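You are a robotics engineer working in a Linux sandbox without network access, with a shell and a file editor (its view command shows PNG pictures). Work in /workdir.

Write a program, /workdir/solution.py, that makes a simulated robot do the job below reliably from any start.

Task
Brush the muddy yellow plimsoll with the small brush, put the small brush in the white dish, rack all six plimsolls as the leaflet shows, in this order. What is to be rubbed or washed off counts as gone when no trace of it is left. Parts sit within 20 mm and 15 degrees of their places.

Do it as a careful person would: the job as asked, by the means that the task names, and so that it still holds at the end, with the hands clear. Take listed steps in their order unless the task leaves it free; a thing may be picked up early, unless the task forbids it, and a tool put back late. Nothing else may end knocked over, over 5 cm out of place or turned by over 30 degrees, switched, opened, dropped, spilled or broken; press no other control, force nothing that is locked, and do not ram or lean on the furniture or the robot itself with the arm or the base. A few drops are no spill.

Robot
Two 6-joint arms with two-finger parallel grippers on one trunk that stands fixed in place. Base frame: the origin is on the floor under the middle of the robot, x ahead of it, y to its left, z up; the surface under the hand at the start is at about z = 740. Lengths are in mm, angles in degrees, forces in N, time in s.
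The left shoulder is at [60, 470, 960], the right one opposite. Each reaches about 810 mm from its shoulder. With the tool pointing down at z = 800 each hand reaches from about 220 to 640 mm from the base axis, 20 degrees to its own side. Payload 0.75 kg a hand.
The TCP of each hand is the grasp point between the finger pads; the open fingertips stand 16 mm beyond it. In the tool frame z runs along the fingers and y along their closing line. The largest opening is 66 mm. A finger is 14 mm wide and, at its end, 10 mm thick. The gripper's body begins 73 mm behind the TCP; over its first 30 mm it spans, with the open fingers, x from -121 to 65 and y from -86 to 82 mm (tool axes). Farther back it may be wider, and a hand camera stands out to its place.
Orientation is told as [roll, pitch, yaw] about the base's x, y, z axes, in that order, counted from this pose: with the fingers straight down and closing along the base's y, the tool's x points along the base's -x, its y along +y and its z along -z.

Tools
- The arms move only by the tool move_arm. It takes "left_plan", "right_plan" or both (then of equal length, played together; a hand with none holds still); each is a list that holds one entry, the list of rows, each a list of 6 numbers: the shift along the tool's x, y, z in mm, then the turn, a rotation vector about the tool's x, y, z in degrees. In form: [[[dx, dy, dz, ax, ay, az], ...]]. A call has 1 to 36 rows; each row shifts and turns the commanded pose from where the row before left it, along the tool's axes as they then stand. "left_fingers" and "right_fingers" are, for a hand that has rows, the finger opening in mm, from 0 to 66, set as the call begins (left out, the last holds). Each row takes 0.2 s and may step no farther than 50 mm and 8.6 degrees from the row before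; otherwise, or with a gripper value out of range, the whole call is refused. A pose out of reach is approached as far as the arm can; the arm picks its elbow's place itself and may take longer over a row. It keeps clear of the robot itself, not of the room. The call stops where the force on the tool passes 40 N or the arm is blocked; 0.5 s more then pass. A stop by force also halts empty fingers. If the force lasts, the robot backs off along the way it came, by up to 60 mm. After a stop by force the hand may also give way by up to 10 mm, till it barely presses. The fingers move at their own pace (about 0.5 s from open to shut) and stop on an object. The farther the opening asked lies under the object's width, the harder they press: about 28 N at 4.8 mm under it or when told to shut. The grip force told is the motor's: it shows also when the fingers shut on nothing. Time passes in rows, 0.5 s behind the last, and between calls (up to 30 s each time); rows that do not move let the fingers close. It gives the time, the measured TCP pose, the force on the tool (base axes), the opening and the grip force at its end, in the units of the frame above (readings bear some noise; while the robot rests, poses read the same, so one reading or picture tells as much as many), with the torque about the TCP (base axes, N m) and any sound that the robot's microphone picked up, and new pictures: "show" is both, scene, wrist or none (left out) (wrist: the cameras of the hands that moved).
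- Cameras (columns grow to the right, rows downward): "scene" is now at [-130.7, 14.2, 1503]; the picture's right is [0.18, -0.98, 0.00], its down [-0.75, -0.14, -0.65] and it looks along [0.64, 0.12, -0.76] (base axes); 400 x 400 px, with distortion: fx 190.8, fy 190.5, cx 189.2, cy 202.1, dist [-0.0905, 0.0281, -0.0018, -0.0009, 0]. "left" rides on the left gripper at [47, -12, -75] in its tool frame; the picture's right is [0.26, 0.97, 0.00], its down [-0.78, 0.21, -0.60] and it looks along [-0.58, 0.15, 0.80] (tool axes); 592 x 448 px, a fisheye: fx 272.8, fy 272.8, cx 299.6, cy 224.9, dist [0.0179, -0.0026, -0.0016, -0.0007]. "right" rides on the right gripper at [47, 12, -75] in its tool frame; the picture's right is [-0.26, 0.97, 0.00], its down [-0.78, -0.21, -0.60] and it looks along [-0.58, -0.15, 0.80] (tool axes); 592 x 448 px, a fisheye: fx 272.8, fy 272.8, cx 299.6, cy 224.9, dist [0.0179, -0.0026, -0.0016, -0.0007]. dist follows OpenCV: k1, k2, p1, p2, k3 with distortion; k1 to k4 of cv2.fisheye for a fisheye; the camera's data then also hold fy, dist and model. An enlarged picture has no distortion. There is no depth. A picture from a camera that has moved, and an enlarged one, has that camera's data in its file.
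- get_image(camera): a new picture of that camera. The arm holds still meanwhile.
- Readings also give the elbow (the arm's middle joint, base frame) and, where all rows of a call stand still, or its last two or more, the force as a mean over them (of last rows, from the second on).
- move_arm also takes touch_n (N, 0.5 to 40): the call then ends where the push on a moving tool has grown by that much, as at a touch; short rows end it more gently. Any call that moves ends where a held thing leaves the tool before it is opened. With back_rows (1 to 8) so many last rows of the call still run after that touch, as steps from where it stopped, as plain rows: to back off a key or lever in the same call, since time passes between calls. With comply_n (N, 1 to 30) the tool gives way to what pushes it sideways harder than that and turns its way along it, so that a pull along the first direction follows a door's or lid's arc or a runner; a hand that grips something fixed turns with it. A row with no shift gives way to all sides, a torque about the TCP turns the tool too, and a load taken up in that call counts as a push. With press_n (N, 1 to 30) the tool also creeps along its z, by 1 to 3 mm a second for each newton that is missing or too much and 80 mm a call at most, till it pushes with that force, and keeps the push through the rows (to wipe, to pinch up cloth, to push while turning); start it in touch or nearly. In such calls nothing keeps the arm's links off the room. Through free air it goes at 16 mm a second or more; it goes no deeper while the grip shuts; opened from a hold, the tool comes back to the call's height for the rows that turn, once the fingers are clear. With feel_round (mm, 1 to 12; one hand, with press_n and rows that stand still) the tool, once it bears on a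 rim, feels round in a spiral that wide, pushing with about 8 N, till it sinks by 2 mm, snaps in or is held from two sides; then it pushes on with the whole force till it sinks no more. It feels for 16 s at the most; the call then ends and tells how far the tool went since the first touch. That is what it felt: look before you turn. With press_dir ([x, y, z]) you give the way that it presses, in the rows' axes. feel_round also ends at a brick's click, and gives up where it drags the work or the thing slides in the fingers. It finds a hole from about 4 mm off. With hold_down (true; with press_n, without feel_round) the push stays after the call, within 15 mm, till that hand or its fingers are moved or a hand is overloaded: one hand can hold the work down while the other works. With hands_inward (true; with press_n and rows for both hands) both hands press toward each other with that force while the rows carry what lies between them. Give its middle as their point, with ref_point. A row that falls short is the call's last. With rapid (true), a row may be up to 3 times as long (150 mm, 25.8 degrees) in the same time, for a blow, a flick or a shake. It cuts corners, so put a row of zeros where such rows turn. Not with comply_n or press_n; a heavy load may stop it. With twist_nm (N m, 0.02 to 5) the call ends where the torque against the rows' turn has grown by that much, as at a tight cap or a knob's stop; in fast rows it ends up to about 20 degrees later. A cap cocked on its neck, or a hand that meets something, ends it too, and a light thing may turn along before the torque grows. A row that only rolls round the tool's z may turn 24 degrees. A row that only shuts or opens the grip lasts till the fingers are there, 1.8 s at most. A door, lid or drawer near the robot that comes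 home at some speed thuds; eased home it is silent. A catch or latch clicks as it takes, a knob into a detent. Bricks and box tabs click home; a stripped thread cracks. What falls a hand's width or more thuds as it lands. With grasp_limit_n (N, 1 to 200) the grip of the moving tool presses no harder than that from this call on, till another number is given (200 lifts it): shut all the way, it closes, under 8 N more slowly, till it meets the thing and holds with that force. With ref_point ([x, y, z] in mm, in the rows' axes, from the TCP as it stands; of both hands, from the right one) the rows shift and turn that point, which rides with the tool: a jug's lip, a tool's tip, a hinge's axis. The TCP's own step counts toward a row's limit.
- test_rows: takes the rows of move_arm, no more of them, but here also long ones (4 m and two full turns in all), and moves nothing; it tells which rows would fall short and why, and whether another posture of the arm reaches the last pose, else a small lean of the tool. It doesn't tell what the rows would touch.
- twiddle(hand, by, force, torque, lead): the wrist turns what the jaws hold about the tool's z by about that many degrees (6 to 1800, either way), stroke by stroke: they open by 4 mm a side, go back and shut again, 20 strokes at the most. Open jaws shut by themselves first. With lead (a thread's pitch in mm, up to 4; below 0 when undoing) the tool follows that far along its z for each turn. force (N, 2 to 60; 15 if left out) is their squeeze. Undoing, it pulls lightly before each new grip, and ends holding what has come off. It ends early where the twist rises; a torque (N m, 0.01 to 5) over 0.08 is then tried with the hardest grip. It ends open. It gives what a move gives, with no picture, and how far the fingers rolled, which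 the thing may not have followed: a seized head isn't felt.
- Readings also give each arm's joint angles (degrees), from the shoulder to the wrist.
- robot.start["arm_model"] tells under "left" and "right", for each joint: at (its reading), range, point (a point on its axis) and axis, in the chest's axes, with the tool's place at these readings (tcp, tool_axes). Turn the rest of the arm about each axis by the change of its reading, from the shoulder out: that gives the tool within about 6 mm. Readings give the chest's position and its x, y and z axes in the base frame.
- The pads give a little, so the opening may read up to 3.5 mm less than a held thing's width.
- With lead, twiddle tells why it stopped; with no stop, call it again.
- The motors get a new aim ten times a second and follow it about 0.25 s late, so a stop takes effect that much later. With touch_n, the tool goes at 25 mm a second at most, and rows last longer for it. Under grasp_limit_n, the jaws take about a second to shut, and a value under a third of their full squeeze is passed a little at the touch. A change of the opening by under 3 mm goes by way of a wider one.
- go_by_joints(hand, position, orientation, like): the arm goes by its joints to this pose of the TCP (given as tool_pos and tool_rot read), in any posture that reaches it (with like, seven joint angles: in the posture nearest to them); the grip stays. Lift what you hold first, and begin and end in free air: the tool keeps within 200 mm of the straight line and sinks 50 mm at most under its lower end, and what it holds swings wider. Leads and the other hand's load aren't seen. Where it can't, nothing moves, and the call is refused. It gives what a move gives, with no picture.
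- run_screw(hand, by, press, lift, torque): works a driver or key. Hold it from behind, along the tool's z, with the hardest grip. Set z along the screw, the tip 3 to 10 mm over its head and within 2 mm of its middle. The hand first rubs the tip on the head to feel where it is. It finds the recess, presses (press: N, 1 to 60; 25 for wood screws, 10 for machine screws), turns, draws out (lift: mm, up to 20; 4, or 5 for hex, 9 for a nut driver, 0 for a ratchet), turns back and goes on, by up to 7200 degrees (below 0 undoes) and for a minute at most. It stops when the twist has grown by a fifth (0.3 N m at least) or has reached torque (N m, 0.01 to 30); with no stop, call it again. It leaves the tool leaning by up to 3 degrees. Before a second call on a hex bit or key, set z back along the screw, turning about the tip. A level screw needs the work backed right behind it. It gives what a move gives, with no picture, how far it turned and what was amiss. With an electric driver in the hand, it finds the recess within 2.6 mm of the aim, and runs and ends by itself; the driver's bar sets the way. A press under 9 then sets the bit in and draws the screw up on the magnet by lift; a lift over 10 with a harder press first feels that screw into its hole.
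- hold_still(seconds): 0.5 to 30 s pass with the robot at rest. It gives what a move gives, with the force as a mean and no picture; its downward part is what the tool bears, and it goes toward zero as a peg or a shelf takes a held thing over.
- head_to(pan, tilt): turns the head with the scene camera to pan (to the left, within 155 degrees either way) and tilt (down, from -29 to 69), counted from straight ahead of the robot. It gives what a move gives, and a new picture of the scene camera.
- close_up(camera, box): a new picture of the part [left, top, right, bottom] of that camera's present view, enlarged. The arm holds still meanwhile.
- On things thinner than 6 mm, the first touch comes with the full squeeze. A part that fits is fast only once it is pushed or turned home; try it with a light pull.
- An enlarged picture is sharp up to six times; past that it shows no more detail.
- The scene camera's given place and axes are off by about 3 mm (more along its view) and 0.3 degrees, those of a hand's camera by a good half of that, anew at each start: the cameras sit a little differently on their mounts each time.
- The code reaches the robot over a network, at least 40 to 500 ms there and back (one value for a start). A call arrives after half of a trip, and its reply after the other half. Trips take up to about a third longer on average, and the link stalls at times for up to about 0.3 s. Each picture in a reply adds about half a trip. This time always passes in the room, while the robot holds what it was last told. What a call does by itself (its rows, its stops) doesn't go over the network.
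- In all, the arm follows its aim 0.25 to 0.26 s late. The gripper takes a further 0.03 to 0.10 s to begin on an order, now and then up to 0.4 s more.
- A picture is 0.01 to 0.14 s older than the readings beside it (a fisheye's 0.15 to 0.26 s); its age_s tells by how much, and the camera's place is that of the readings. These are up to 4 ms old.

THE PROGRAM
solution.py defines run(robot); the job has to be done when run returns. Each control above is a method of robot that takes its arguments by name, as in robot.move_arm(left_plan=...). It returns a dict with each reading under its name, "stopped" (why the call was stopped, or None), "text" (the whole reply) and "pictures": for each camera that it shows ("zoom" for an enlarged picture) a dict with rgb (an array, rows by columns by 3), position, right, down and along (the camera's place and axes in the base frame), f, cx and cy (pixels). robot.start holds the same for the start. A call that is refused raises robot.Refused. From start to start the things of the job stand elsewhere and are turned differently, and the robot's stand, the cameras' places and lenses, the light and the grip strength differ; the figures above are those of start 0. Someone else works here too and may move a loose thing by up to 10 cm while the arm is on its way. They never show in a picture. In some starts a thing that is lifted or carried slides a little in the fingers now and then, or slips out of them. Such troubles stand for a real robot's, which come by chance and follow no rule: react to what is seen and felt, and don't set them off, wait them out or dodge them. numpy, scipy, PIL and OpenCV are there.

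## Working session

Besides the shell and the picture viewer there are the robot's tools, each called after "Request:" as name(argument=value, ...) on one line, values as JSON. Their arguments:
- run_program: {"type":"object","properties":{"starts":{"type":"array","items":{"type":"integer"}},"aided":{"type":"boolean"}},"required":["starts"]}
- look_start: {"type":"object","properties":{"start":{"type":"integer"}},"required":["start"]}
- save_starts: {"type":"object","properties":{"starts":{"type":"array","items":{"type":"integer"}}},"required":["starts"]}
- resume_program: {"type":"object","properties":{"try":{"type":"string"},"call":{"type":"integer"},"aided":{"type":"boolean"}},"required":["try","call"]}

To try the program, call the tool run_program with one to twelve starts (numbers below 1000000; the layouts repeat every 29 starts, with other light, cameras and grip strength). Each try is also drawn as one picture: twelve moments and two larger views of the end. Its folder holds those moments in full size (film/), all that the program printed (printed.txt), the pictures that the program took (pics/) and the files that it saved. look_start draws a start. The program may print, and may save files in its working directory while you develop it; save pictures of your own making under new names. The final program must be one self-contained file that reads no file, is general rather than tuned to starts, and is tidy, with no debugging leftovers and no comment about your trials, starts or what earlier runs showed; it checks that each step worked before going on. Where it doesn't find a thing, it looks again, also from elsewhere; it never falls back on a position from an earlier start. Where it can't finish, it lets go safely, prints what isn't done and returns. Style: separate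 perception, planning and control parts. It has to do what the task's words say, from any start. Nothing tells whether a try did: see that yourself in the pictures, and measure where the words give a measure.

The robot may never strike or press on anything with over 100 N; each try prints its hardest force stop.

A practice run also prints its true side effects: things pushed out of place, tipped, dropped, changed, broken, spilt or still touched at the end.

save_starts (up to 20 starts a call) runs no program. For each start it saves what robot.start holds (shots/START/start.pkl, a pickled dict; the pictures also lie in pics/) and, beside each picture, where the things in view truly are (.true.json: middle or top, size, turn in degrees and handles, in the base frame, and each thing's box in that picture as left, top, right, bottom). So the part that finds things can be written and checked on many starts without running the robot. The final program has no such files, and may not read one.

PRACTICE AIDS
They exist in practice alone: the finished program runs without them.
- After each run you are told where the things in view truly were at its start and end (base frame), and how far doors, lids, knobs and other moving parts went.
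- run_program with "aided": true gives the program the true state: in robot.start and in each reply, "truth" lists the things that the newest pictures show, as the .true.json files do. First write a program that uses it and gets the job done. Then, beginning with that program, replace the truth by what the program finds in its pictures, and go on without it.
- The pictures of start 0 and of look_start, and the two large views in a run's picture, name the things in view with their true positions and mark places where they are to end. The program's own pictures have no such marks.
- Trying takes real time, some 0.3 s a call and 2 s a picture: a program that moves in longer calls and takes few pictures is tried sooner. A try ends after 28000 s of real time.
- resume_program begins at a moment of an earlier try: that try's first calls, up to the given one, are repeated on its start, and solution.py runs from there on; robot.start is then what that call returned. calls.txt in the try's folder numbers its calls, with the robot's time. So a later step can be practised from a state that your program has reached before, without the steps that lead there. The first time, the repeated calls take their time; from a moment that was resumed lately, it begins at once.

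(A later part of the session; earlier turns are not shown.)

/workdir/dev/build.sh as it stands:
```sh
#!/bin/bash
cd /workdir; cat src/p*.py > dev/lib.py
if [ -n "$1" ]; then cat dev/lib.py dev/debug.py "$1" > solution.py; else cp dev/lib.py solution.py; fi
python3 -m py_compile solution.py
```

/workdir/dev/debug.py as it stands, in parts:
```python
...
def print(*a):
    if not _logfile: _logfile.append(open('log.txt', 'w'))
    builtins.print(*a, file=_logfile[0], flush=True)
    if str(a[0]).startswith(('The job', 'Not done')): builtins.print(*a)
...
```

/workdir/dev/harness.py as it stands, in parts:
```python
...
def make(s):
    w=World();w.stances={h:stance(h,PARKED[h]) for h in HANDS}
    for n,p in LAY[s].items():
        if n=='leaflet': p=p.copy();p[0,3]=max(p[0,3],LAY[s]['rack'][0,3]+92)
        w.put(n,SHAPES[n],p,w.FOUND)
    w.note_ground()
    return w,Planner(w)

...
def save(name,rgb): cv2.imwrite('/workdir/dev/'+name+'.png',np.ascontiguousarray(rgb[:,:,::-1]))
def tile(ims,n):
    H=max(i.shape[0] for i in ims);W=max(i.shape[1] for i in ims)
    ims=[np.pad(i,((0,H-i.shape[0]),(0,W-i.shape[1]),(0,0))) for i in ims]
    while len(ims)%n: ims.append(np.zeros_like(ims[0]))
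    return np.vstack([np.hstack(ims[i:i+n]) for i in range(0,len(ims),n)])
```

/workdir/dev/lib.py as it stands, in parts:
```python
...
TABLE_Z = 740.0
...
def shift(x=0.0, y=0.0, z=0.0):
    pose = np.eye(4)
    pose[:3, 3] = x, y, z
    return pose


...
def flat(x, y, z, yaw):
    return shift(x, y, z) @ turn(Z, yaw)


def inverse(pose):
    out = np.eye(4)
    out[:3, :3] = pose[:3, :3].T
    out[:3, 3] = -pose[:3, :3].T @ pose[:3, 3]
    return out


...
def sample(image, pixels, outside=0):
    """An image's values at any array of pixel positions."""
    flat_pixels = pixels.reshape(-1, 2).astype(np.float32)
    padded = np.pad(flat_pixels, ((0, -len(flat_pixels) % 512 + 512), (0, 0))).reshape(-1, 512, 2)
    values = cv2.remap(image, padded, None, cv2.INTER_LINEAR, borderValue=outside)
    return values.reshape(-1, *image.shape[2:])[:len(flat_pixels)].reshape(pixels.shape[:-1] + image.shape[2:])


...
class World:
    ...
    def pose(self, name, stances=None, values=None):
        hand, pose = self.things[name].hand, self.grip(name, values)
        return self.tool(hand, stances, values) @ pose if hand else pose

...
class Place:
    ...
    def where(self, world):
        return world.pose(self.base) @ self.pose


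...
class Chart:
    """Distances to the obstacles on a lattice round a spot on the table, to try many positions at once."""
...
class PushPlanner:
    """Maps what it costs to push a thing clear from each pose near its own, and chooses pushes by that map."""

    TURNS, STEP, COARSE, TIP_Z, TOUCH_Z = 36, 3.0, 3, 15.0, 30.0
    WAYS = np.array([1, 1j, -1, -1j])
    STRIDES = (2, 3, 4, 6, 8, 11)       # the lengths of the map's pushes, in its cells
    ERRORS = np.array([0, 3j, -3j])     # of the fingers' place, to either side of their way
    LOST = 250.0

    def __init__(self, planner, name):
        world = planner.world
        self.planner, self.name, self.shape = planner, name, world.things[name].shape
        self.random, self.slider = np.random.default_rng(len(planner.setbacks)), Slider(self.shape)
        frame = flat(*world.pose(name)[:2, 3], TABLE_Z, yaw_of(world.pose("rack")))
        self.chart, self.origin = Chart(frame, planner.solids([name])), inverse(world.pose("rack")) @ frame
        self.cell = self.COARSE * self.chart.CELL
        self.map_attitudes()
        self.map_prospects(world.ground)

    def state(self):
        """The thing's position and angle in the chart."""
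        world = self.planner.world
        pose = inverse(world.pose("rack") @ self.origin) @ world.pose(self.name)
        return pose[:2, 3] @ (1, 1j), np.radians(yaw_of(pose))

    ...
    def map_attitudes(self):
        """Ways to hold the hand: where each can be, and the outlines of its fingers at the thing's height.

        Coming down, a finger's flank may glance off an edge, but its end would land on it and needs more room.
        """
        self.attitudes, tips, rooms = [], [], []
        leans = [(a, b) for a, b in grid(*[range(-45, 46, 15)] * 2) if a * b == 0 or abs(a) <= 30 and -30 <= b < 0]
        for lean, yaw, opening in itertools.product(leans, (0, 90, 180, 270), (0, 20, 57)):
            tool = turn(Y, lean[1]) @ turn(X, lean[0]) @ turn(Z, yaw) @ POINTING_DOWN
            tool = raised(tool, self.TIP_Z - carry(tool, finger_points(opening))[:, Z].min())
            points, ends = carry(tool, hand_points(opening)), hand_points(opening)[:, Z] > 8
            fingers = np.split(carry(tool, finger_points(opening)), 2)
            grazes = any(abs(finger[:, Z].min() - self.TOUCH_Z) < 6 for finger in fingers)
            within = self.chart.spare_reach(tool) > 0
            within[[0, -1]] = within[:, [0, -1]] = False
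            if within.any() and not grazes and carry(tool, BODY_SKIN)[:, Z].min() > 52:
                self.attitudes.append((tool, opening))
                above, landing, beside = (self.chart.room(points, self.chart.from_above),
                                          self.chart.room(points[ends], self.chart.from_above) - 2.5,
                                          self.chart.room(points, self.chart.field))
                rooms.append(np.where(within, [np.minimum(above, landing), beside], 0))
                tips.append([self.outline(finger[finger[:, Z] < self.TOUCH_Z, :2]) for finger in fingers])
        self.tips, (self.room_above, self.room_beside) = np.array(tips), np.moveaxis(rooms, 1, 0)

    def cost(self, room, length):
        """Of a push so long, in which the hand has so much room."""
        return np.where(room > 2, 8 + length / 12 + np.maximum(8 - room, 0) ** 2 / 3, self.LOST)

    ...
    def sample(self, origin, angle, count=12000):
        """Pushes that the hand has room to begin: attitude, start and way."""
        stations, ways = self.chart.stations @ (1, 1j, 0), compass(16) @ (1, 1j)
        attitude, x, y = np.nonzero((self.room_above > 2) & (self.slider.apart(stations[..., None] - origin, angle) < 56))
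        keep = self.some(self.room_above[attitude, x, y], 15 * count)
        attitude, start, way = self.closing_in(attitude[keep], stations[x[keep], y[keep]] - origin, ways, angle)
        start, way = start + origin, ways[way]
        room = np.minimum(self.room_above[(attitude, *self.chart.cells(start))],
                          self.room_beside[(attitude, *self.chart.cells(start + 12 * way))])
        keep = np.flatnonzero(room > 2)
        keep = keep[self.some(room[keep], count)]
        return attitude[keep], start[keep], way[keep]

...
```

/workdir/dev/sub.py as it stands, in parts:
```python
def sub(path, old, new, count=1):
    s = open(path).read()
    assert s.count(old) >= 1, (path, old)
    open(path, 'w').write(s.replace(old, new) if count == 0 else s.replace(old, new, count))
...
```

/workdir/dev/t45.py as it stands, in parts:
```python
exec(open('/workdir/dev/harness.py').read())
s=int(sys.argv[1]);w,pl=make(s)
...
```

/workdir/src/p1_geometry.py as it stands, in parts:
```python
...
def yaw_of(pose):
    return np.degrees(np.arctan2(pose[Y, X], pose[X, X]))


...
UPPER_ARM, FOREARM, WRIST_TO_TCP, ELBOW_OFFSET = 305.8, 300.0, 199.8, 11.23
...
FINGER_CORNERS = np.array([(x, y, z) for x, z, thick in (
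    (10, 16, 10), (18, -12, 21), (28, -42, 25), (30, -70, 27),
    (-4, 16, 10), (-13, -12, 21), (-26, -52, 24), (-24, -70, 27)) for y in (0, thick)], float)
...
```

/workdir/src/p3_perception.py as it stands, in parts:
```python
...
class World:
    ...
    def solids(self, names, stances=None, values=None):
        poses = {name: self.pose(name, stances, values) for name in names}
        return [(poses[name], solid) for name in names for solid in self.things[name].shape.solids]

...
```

```bash
cd /workdir && cat > dev/t46.py <<'EOF'
exec(open('/workdir/dev/harness.py').read())
s=int(sys.argv[1]);w,pl=make(s)
PushPlanner.map_prospects=lambda *a:None
t0=time.time();pp=PushPlanner(pl,'brush');print('time',time.time()-t0,len(pp.attitudes))
at,an=pp.state();print(at,np.degrees(an))
for n in w.things: print(n,w.pose(n)[:3,3],round(yaw_of(w.pose(n))))
a,s_,wy=pp.sample(at,an);print(len(a))
ims=[]
for k,(tool,o) in enumerate(pp.attitudes):
    r=pp.room_above[k][38:-38,38:-38]
    im=np.dstack([(np.where(r>2,120+r*9,r.clip(-5,2)*10+50)).clip(0,255).astype(np.uint8)]*3)
    im=cv2.resize(im[::-1,::-1],None,fx=1.5,fy=1.5,interpolation=cv2.INTER_NEAREST).copy()
    cv2.putText(im,f'{tool[0,2]:.1f},{tool[1,2]:.1f} {round(yaw_of(tool))} o{o}',(2,10),0,.33,(255,0,0))
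    ims.append(np.pad(im,((1,1),(1,1),(0,0)),constant_values=255))
save('m',tile(ims,11))
print(WRIST_TO_TCP, FINGER_CORNERS)
EOF
OMP_NUM_THREADS=1 python3 dev/t46.py 3; sed -n 95,223p src/p1_geometry.py
```

```text
time 4.910345554351807 104
0j 13.0
rack [482. 250. 740.] 0
leaflet [652.1 175.  740. ] 2
dish [ 535. -214.  740.] -3
brush [483.  56. 740.] 13
left red plimsoll [ 300. -115.  740.] 8
right red plimsoll [299. 451. 740.] 165
left yellow plimsoll [305. 187. 740.] -178
right yellow plimsoll [277. 281. 740.] -171
left blue plimsoll [307.  32. 740.] -170
right blue plimsoll [319. 598. 740.] 12
0
199.8 [[ 10.   0.  16.]
 [ 10.  10.  16.]
 [ 18.   0. -12.]
 [ 18.  21. -12.]
 [ 28.   0. -42.]
 [ 28.  25. -42.]
 [ 30.   0. -70.]
 [ 30.  27. -70.]
 [ -4.   0.  16.]
 [ -4.  10.  16.]
 [-13.   0. -12.]
 [-13.  21. -12.]
 [-26.   0. -52.]
 [-26.  24. -52.]
 [-24.   0. -70.]
 [-24.  27. -70.]]

def blend(a, b, part):
    return a @ nudge(np.eye(4), step_between(a, b) * part)


def yaw_of(pose):
    return np.degrees(np.arctan2(pose[Y, X], pose[X, X]))


def tilt_of(pose):
    return np.degrees(np.arccos(np.clip(pose[Z, Z], -1, 1)))


def grid(*axes):
    return np.array(list(itertools.product(*axes)), float)


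class Solid:
    """The convex hull of some points."""

    def __init__(self, points):
        hull = ConvexHull(points)
        self.corners = hull.points[hull.vertices]
        self.faces = np.unique(hull.equations.round(3), axis=0)
        self.triangles = hull.points[hull.simplices]
        self.middle = (self.corners.min(0) + self.corners.max(0)) / 2
        self.radius = np.linalg.norm(self.corners - self.middle, axis=1).max()

    def distance(self, points):
        """A lower bound of each point's distance; negative inside."""
        return (points @ self.faces[:, :3].T + self.faces[:, 3]).max(-1)

    def hides(self, eye, points, margin=0.0):
        """Whether the solid, grown by a margin, lies between the eye and each point."""
        height = self.faces[:, :3] @ eye + self.faces[:, 3] - margin
        slope = (points - eye) @ self.faces[:, :3].T
        part = -height / np.where(slope == 0, 1e-9, slope)
        enter = np.where(slope < 0, part, 0).max(1)
        leave = np.where(slope >= 0, part, 0.99).min(1)
        return enter < np.minimum(leave, 0.99)

    def skin(self, spacing):
        """Points on the surface, about so far apart."""
        points = []
        for a, b, c in self.triangles:
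            n = int(max(np.linalg.norm(e) for e in (a - b, b - c, c - a)) / spacing) + 1
            points += [a + (b - a) * i / n + (c - a) * j / n
                       for i in range(n + 1) for j in range(n + 1 - i)]
        points = np.array(points)
        first = np.unique((points / spacing).round(), axis=0, return_index=True)[1]
        return np.vstack([self.corners, points[first]])


def box(xs, ys, zs):
    return Solid(grid(xs, ys, zs))


def compass(count):
    """Unit vectors evenly round the circle."""
    angle = np.linspace(0, 2 * np.pi, count, endpoint=False)
    return np.c_[np.cos(angle), np.sin(angle)]


def prism(outline, zs):
    return Solid([(x, y, z) for x, y in outline for z in zs])


# =============================================================================
# Geometry: the arms
# =============================================================================

SHOULDER = {"left": shift(60, 470, 960), "right": shift(60, -470, 960)}
MIRROR = {"left": -1.0, "right": 1.0}
UPPER_ARM, FOREARM, WRIST_TO_TCP, ELBOW_OFFSET = 305.8, 300.0, 199.8, 11.23
POINTING_DOWN = turn(Y, 180)
FULLY_OPEN = 66.0


def arm_frames(hand, joints):
    """The poses of the upper arm, the forearm and the tool at these six joint angles."""
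    m = MIRROR[hand]
    upper = SHOULDER[hand] @ turn(Z, m * joints[0]) @ turn(Y, joints[1] + ELBOW_OFFSET)
    fore = upper @ shift(z=UPPER_ARM) @ turn(Y, joints[2] - ELBOW_OFFSET)
    wrist = fore @ shift(z=FOREARM) @ turn(Z, m * joints[3]) @ turn(Y, joints[4])
    return upper, fore, wrist @ turn(Z, m * joints[5]) @ shift(z=WRIST_TO_TCP)


def tool_at(hand, joints):
    return arm_frames(hand, joints)[2]


def joints_for(hand, tool):
    """The elbow-up joint angles that give this tool pose, or None beyond reach."""
    wrist = tool[:3, 3] - tool[:3, Z] * WRIST_TO_TCP - SHOULDER[hand][:3, 3]
    far = np.linalg.norm(wrist)
    bend = (far ** 2 - UPPER_ARM ** 2 - FOREARM ** 2) / (2 * UPPER_ARM * FOREARM)
    if abs(bend) > 1:
        return None
    rise = np.arccos((UPPER_ARM ** 2 + far ** 2 - FOREARM ** 2) / (2 * UPPER_ARM * far))
    swing, upper, bend = np.degrees([np.arctan2(wrist[Y], wrist[X]),
                                     np.arccos(wrist[Z] / far) - rise, np.arccos(bend)])
    rest = (turn(Z, swing) @ turn(Y, upper + bend)).T[:3, :3] @ tool[:3, :3]
    roll, pitch, spin = np.degrees([np.arctan2(rest[Y, Z], rest[X, Z]),
                                    np.arccos(np.clip(rest[Z, Z], -1, 1)),
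                                    np.arctan2(rest[Z, Y], -rest[Z, X])])
    m = MIRROR[hand]
    return np.array([m * swing, upper - ELBOW_OFFSET, bend + ELBOW_OFFSET, m * roll, pitch, m * spin])


FINGER_CORNERS = np.array([(x, y, z) for x, z, thick in (
    (10, 16, 10), (18, -12, 21), (28, -42, 25), (30, -70, 27),
    (-4, 16, 10), (-13, -12, 21), (-26, -52, 24), (-24, -70, 27)) for y in (0, thick)], float)
FINGERS = {side: Solid(FINGER_CORNERS * (1, side, 1)) for side in (1, -1)}
HAND_BODY = (box((-40, 32), (-86, 86), (-125, -70)), box((-121, -30), (-26, 26), (-125, -66)),
             box((30, 66), (-26, 26), (-110, -68)), box((-35, 35), (-35, 35), (-235, -125)))
ARM_LINK = box((-40, 40), (-40, 40), (-30, 330))
STAND = box((-300, 180), (-800, 800), (0, 840))     # the robot keeps its hands out of this
FINGER_SKIN = {side: solid.skin(7) for side, solid in FINGERS.items()}
BODY_SKIN = np.vstack([solid.skin(22) for solid in HAND_BODY])


def finger_solids(tool, opening):
    return [(tool @ shift(y=side * opening / 2), solid) for side, solid in FINGERS.items()]


def finger_points(opening):
    return np.vstack([skin + (0, side * opening / 2, 0) for side, skin in FINGER_SKIN.items()])
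```

View /workdir/dev/m.png

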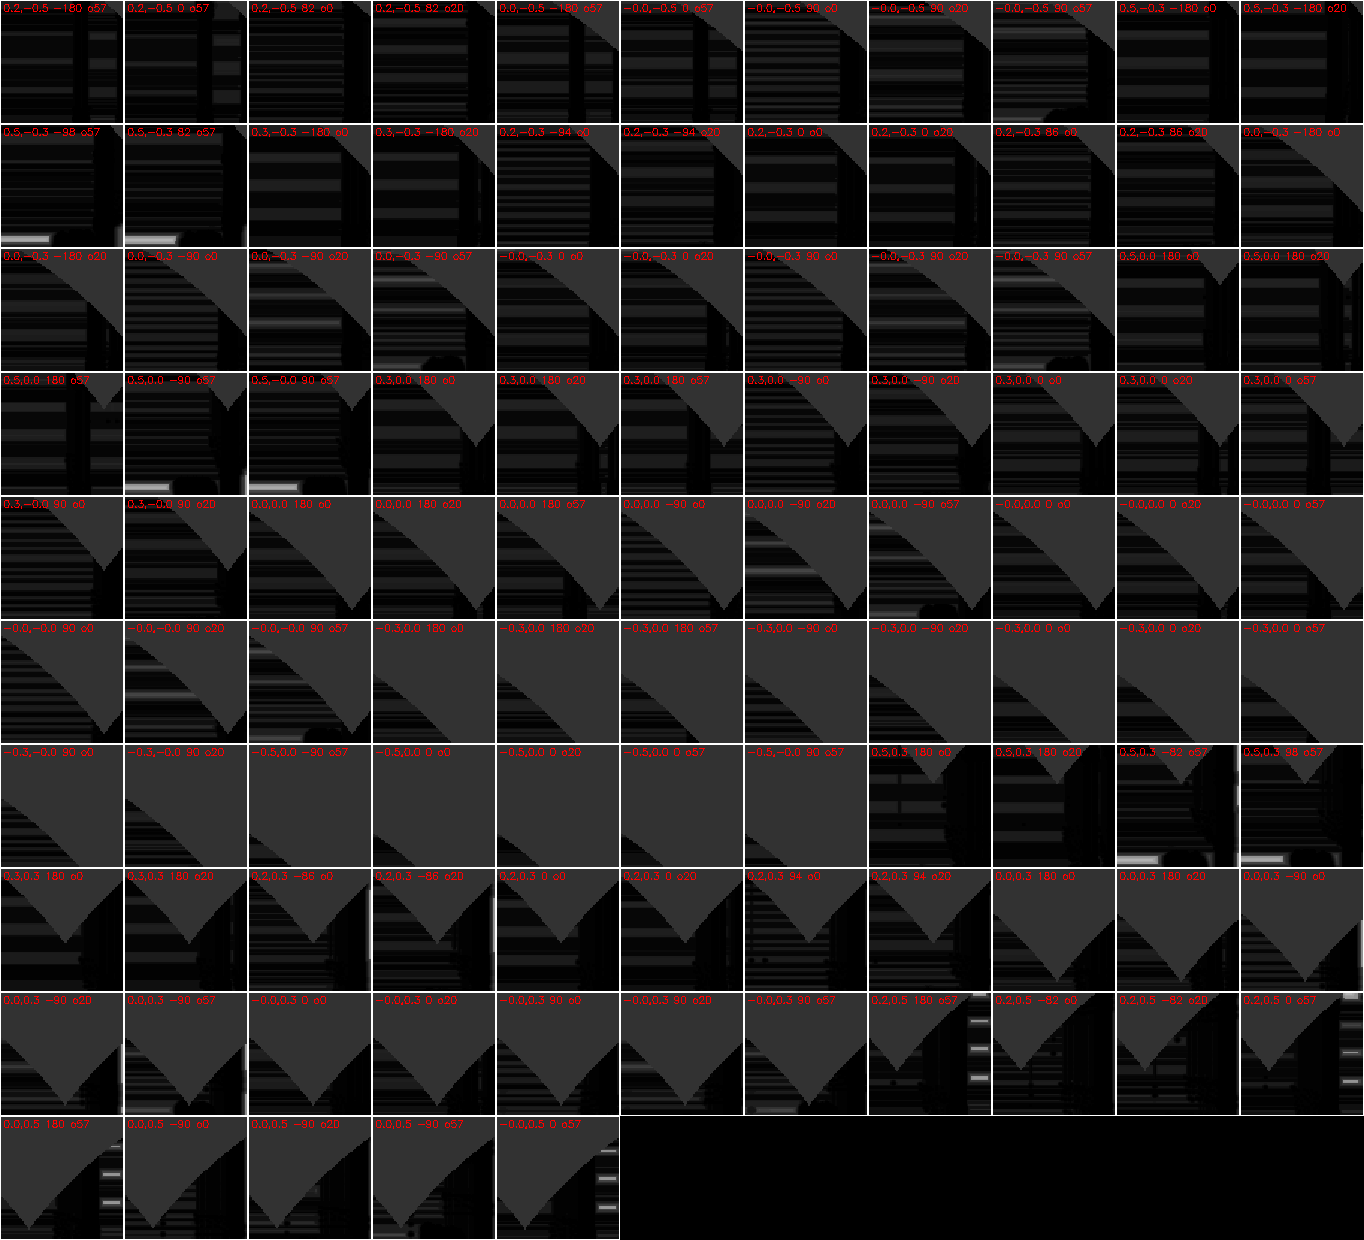

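```bash
cd /workdir && cat dev/sub.py && cat > /tmp/ed.py <<'EOF'
exec(open('/workdir/dev/sub.py').read())
sub(b,"(0, 90, 180, 270), (0, 20, 57)):","(0, 90, 180, 270), (0, 14, 52)):")
sub(b,"self.chart.from_above) - 2.5,","self.chart.from_above) - 1.5,")
s=open(b).read()
s=s.replace("room > 2","room > self.SNUG").replace("self.room_above > 2","self.room_above > self.SNUG")
s=s.replace("    LOST = 250.0\n","    SNUG, LOST = 1.0, 250.0\n")
open(b,'w').write(s)
EOF
python3 /tmp/ed.py; ./dev/build.sh; cat > dev/t47.py <<'EOF'
exec(open('/workdir/dev/harness.py').read())
s=int(sys.argv[1]);w,pl=make(s)
PushPlanner.map_prospects=lambda *a:None
pp=PushPlanner(pl,'brush')
x0=pp.origin[0,3]
for k,(tool,o) in enumerate(pp.attitudes):
    r=pp.room_above[k][:,78+20]
    good=[(int(x0+2*(i-78)),float(r[i])) for i in range(len(r)) if r[i]>0 and -80<x0+2*(i-78)<70]
    if good: print(f'{tool[0,2]:.1f},{tool[1,2]:.1f} {round(yaw_of(tool))} o{o} z{tool[2,3]:.0f}',good)
EOF
OMP_NUM_THREADS=1 python3 dev/t47.py 3
```

```text
def sub(path, old, new, count=1):
    s = open(path).read()
    assert s.count(old) >= 1, (path, old)
    open(path, 'w').write(s.replace(old, new) if count == 0 else s.replace(old, new, count))
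g='src/p1_geometry.py'; sh='src/p2_shapes.py'; w='src/p3_perception.py'; p='src/p4a_planning.py'; b='src/p4b_pushing.py'; c='src/p5_control.py'; j='src/p6_job.py'
-0.0,-0.5 90 o52 z34 [(-75, 0.75), (-73, 1.75), (1, 0.5), (37, 0.25), (39, 1.75)]
0.5,-0.3 -98 o52 z47 [(-75, 0.5), (-73, 2.0), (-71, 3.5), (-69, 4.5), (-67, 3.5), (-65, 1.5)]
0.5,-0.3 82 o52 z49 [(-75, 0.5), (-73, 2.0), (-71, 3.5), (-69, 5.5), (-67, 3.5), (-65, 1.5)]
0.0,-0.3 -90 o14 z31 [(-17, 0.5), (-15, 1.75), (21, 0.5), (23, 1.25), (57, 1.0), (59, 1.25)]
0.0,-0.3 -90 o52 z31 [(-75, 0.75), (-73, 2.5), (-71, 2.25), (-69, 0.5), (1, 0.5), (3, 2.0), (37, 0.75), (39, 2.75), (41, 2.25), (43, 0.5)]
-0.0,-0.3 90 o14 z33 [(-17, 0.5), (-15, 0.25), (21, 0.5), (57, 1.0)]
-0.0,-0.3 90 o52 z33 [(-75, 0.75), (-73, 2.5), (-71, 1.75), (1, 0.5), (3, 1.25), (37, 0.25), (39, 2.0), (41, 2.25), (43, 0.5)]
0.5,0.0 -90 o52 z47 [(-73, 1.0), (-71, 2.75), (-69, 4.5), (-67, 3.5), (-65, 1.5)]
0.5,-0.0 90 o52 z47 [(-73, 1.0), (-71, 2.75), (-69, 4.5), (-67, 3.5), (-65, 1.5)]
0.0,0.0 -90 o14 z31 [(-17, 0.5), (-15, 1.75), (21, 0.5), (23, 1.25)]
0.0,0.0 -90 o52 z31 [(-75, 0.75), (-73, 2.5), (-71, 3.0), (-69, 1.75), (1, 0.5), (3, 2.0), (5, 0.25)]
-0.0,-0.0 90 o14 z31 [(-17, 0.5), (-15, 0.25), (21, 0.5), (23, 0.5)]
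-0.0,-0.0 90 o52 z31 [(-75, 0.75), (-73, 2.5), (-71, 3.0), (-69, 1.75), (1, 0.5), (3, 2.0), (5, 0.25)]
0.5,0.3 -82 o52 z49 [(-75, 0.5), (-73, 2.0), (-71, 3.5), (-69, 5.5), (-67, 3.5), (-65, 1.5)]
0.5,0.3 98 o52 z47 [(-75, 0.5), (-73, 2.0), (-71, 3.5), (-69, 4.5), (-67, 3.5), (-65, 1.5)]
0.0,0.3 -90 o14 z33 [(-17, 0.5)]
0.0,0.3 -90 o52 z33 [(-75, 0.75), (-73, 2.5), (-71, 1.75)]
-0.0,0.3 90 o14 z31 [(-17, 0.5)]
-0.0,0.3 90 o52 z31 [(-75, 0.75), (-73, 2.5), (-71, 2.25), (-69, 0.5)]
0.0,0.5 -90 o52 z34 [(-75, 0.75), (-73, 1.25)]
```

```bash
cd /workdir && cat > /tmp/ed.py <<'EOF'
exec(open('/workdir/dev/sub.py').read())
sub(b,"""        frame = flat(*world.pose(name)[:2, 3], TABLE_Z, yaw_of(world.pose("rack")))
        self.chart, self.origin = Chart(frame, planner.solids([name])), inverse(world.pose("rack")) @ frame
""","""        spot = (inverse(world.pose("rack")) @ world.pose(name))[:2, 3]
        self.origin = shift(*np.round(spot / Chart.CELL) * Chart.CELL)
        self.chart = Chart(world.pose("rack") @ self.origin, planner.solids([name]))
""")
EOF
python3 /tmp/ed.py; ./dev/build.sh; OMP_NUM_THREADS=1 python3 dev/t47.py 3; time OMP_NUM_THREADS=1 python3 dev/t36.py m 0 3; sed -n 1,140p src/p3_perception.py | grep -n "def pose" -A12
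```

```text
-0.0,-0.5 90 o52 z34 [(-74, 1.75), (-72, 0.75), (2, 0.5), (38, 1.25), (40, 1.0)]
0.5,-0.3 -98 o52 z47 [(-74, 1.25), (-72, 2.75), (-70, 4.25), (-68, 4.5), (-66, 2.5), (-64, 0.5)]
0.5,-0.3 82 o52 z49 [(-74, 1.25), (-72, 2.75), (-70, 4.5), (-68, 4.5), (-66, 2.5), (-64, 0.5)]
0.0,-0.3 -90 o14 z31 [(-16, 1.5), (-14, 0.75), (22, 1.25), (24, 0.5), (58, 2.0), (60, 0.5)]
0.0,-0.3 -90 o52 z31 [(-74, 1.75), (-72, 3.25), (-70, 1.5), (2, 1.25), (4, 1.0), (38, 1.75), (40, 3.25), (42, 1.25)]
-0.0,-0.3 90 o14 z33 [(-16, 1.25), (22, 1.0), (58, 0.75)]
-0.0,-0.3 90 o52 z33 [(-74, 1.75), (-72, 2.75), (-70, 0.75), (2, 1.25), (4, 0.5), (38, 1.25), (40, 3.0), (42, 1.25)]
0.5,0.0 -90 o52 z47 [(-72, 2.0), (-70, 3.75), (-68, 4.5), (-66, 2.5), (-64, 0.5)]
0.5,-0.0 90 o52 z47 [(-72, 2.0), (-70, 3.75), (-68, 4.5), (-66, 2.5), (-64, 0.5)]
0.0,0.0 -90 o14 z31 [(-16, 1.5), (-14, 0.75), (22, 1.25), (24, 0.5)]
0.0,0.0 -90 o52 z31 [(-74, 1.75), (-72, 3.5), (-70, 2.25), (-68, 0.75), (2, 1.25), (4, 1.25)]
-0.0,-0.0 90 o14 z31 [(-16, 1.25), (22, 1.25)]
-0.0,-0.0 90 o52 z31 [(-74, 1.75), (-72, 3.5), (-70, 2.25), (-68, 0.75), (2, 1.25), (4, 1.25)]
0.5,0.3 -82 o52 z49 [(-74, 1.25), (-72, 2.75), (-70, 4.5), (-68, 4.5), (-66, 2.5), (-64, 0.5)]
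0.5,0.3 98 o52 z47 [(-74, 1.25), (-72, 2.75), (-70, 4.25), (-68, 4.5), (-66, 2.5), (-64, 0.5)]
0.0,0.3 -90 o14 z33 [(-16, 1.5)]
0.0,0.3 -90 o52 z33 [(-74, 1.75), (-72, 2.75), (-70, 0.75)]
-0.0,0.3 90 o14 z31 [(-16, 1.25)]
-0.0,0.3 90 o52 z31 [(-74, 1.75), (-72, 3.25), (-70, 1.5)]
0.0,0.5 -90 o52 z34 [(-74, 1.0), (-72, 0.75)]
  3 0 prospect 109 -> 66 times 23 0     clear left blue plimsoll right [ 325. -193.]
  3 1 prospect 79 -> 59 times 23 0 room down 1.6 along -0.7
  3 2 prospect 59 -> 27 times 0 0 room down -1.9 along -1.9
  3 3 prospect 23 -> 7 times 0 2 room down 5.3 along 5.3
3 pushes 4 taking 1.2
36:def pose_read(reply, hand):
37-    pose = shift(*reply[f"{hand}_tool_pos"])
38-    pose[:3, :3] = Rotation.from_euler("xyz", reply[f"{hand}_tool_rot"], degrees=True).as_matrix()
39-    return pose @ POINTING_DOWN
40-
41-
42-class Stance:
43-    """What the motors of one arm read."""
44-
45-    def __init__(self, reply, hand):
46-        self.tool = pose_read(reply, hand)
47-        self.opening = float(reply[f"{hand}_gripper_width"])
48-        self.force = np.array(reply[f"{hand}_ft_force"], float)
real	0m52.944s
user	0m42.460s
sys	0m10.468s
```

```bash
cd /workdir && sed -i 's/(0, 14, 52)/(0, 16, 52)/; s/SNUG, LOST = 1.0, 250.0/SNUG, LOST = 2.0, 250.0/' src/p4b_pushing.py; ./dev/build.sh; OMP_NUM_THREADS=1 python3 dev/t47.py 3 | grep -v "^0.5"; (OMP_NUM_THREADS=1 python3 dev/t36.py m 0 3 3 20 > /tmp/a.txt &  OMP_NUM_THREADS=1 python3 dev/t36.py m2 1 8 24 25 28 > /tmp/b.txt; wait); cat /tmp/a.txt /tmp/b.txt
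```

```text
-0.0,-0.5 90 o16 z34 [(60, 0.25)]
-0.0,-0.5 90 o52 z34 [(-74, 1.75), (-72, 0.75), (2, 0.5), (38, 1.25), (40, 1.0)]
0.0,-0.3 -90 o16 z31 [(-18, 1.25), (-16, 2.5), (-14, 1.0), (20, 1.25), (22, 0.5), (58, 1.0), (60, 0.75)]
0.0,-0.3 -90 o52 z31 [(-74, 1.75), (-72, 3.25), (-70, 1.5), (2, 1.25), (4, 1.0), (38, 1.75), (40, 3.25), (42, 1.25)]
-0.0,-0.3 90 o16 z33 [(-18, 1.25), (-16, 2.75), (-14, 1.0), (20, 1.25), (22, 0.5), (58, 1.0), (60, 0.75)]
-0.0,-0.3 90 o52 z33 [(-74, 1.75), (-72, 2.75), (-70, 0.75), (2, 1.25), (4, 0.5), (38, 1.25), (40, 3.0), (42, 1.25)]
0.0,0.0 -90 o16 z31 [(-18, 1.25), (-16, 2.75), (-14, 1.0), (20, 1.25), (22, 0.5)]
0.0,0.0 -90 o52 z31 [(-74, 1.75), (-72, 3.5), (-70, 2.25), (-68, 0.75), (2, 1.25), (4, 1.25)]
-0.0,-0.0 90 o16 z31 [(-18, 1.25), (-16, 2.75), (-14, 1.0), (20, 1.25), (22, 0.5)]
-0.0,-0.0 90 o52 z31 [(-74, 1.75), (-72, 3.5), (-70, 2.25), (-68, 0.75), (2, 1.25), (4, 1.25)]
0.0,0.3 -90 o16 z33 [(-18, 1.25), (-16, 2.75)]
0.0,0.3 -90 o52 z33 [(-74, 1.75), (-72, 2.75), (-70, 0.75)]
-0.0,0.3 90 o16 z31 [(-18, 1.25), (-16, 2.75)]
-0.0,0.3 90 o52 z31 [(-74, 1.75), (-72, 3.25), (-70, 1.5)]
0.0,0.5 -90 o52 z34 [(-74, 1.0), (-72, 0.75)]
  3 0 prospect 105 -> 73 times 25 0     clear left blue plimsoll right [ 325. -193.]
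  3 1 prospect 96 -> 68 times 22 0 room down 0.5 along 0.5
  3 2 prospect 60 -> 59 times 0 1 room down 10.1 along 3.8
  3 3 prospect 59 -> 56 times 0 1 room down 14.2 along 14.2
  3 4 prospect 53 -> 53 times 0 1 room down 22.0 along 22.0
  3 5 prospect 53 -> 53 times 0 2 room down 26.3 along 26.3
  3 6 prospect 54 -> 48 times 0 2 room down 2.3 along 2.3
  3 7 prospect 51 -> 48 times 0 1 room down 5.7 along 3.8
  3 8 prospect 57 -> 56 times 0 1 room down 4.3 along 4.3
  3 9 prospect 54 -> 41 times 0 1 room down 2.0 along 2.0
  3 10 prospect 43 -> 38 times 0 2 room down 16.3 along 5.7
  3 11 prospect 45 -> 39 times 0 1 room down 4.3 along 4.3
  3 12 prospect 40 -> 38 times 0 1 room down 4.3 along 4.3
  3 13 prospect 41 -> 38 times 0 1 room down 6.0 along 6.0
  3 14 prospect 37 -> 19 times 0 1 room down 2.0 along 2.0
  3 15 prospect 22 -> 16 times 0 1 room down 4.3 along 4.3
3 pushes 16 taking 2.0
  3 0 prospect 105 -> 73 times 27 0     clear left blue plimsoll right [ 325. -193.]
  3 1 prospect 96 -> 68 times 38 0 room down 0.5 along 0.5
  3 2 prospect 53 -> 51 times 0 2 room down 9.2 along 9.2
  3 3 prospect 60 -> 59 times 0 1 room down 9.6 along 9.6
  3 4 prospect 61 -> 60 times 0 1 room down 20.3 along 20.3
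  3 5 prospect 65 -> 66 times 0 2 room down 10.0 along 10.0
  3 6 prospect 69 -> 70 times 0 1 room down 5.8 along 5.4
  3 7 prospect 71 -> 72 times 0 1 room down 18.3 along 18.3
  3 8 prospect 73 -> 72 times 0 1 room down 7.6 along 7.5
  3 9 prospect 69 -> 64 times 0 0 room down 3.3 along 3.6
  3 10 prospect 66 -> 57 times 0 1 room down 3.3 along 2.2
  3 11 prospect 59 -> 47 times 0 1 room down 2.0 along 2.0
  3 12 prospect 42 -> 37 times 0 1 room down 2.3 along 2.3
  3 13 prospect 38 -> 33 times 0 1 room down 14.3 along 3.7
  3 14 prospect 37 -> 31 times 0 1 room down 4.9 along 4.9
  3 15 prospect 36 -> 29 times 0 1 room down 4.3 along 4.3
  3 16 prospect 26 -> 20 times 0 1 room down 10.3 along 10.3
3 pushes 17 taking 2.3
  20 0 prospect 31 -> 20 times 25 2 room down 14.3 along 14.3
  20 1 prospect 16 -> 6 times 0 2 room down 9.1 along 9.1
20 pushes 2 taking 1.1
  8 0 prospect 250 -> None times 26 0     clear left blue plimsoll right [ 400. -364.]
  8 1 prospect 122 -> 112 times 23 0 room down 3.4 along 1.6
  8 2 prospect 110 -> 72 times 0 0 room down 1.6 along -1.7
  8 3 prospect 77 -> 78 times 0 1 room down 7.7 along 4.4
  8 4 prospect 79 -> 65 times 0 1 room down 1.0 along 0.5
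  8 5 prospect 67 -> 72 times 0 1 room down 5.6 along 5.0
  8 6 prospect 75 -> 81 times 0 1 room down 7.7 along 6.4
  8 7 prospect 80 -> 82 times 0 2 room down 9.7 along 6.1
  8 8 prospect 83 -> 69 times 0 1 room down 1.0 along 0.5
  8 9 prospect 73 -> 78 times 0 1 room down 7.7 along 4.4
  8 10 prospect 81 -> 67 times 0 1 room down 1.0 along 0.5
  8 11 prospect 65 -> 71 times 0 2 room down 10.7 along 7.5
  8 12 prospect 71 -> 79 times 0 1 room down 7.7 along 6.4
  8 13 prospect 80 -> 82 times 0 1 room down 9.7 along 7.1
  8 14 prospect 83 -> 68 times 0 1 room down 1.0 along 0.5
  8 15 prospect 70 -> 74 times 0 2 room down 17.2 along 16.7
  8 16 prospect 74 -> 70 times 0 1 room down 1.2 along 1.2
  8 17 prospect 67 -> 72 times 0 1 room down 7.9 along 7.5
  8 18 prospect 76 -> 83 times 0 1 room down 6.6 along 6.1
  8 19 prospect 80 -> 89 times 0 2 room down 23.7 along 23.7
8 pushes 19 taking inf
  24 0 prospect 23 -> 5 times 27 6 room down 5.2 along 5.2
24 pushes 1 taking 0.2
  25 0 prospect 24 -> 7 times 30 3 room down 3.6 along 3.6
25 pushes 1 taking 1.4
  28 0 prospect 15 -> 3 times 24 3 room down 7.5 along 7.5
28 pushes 1 taking 0.1
```

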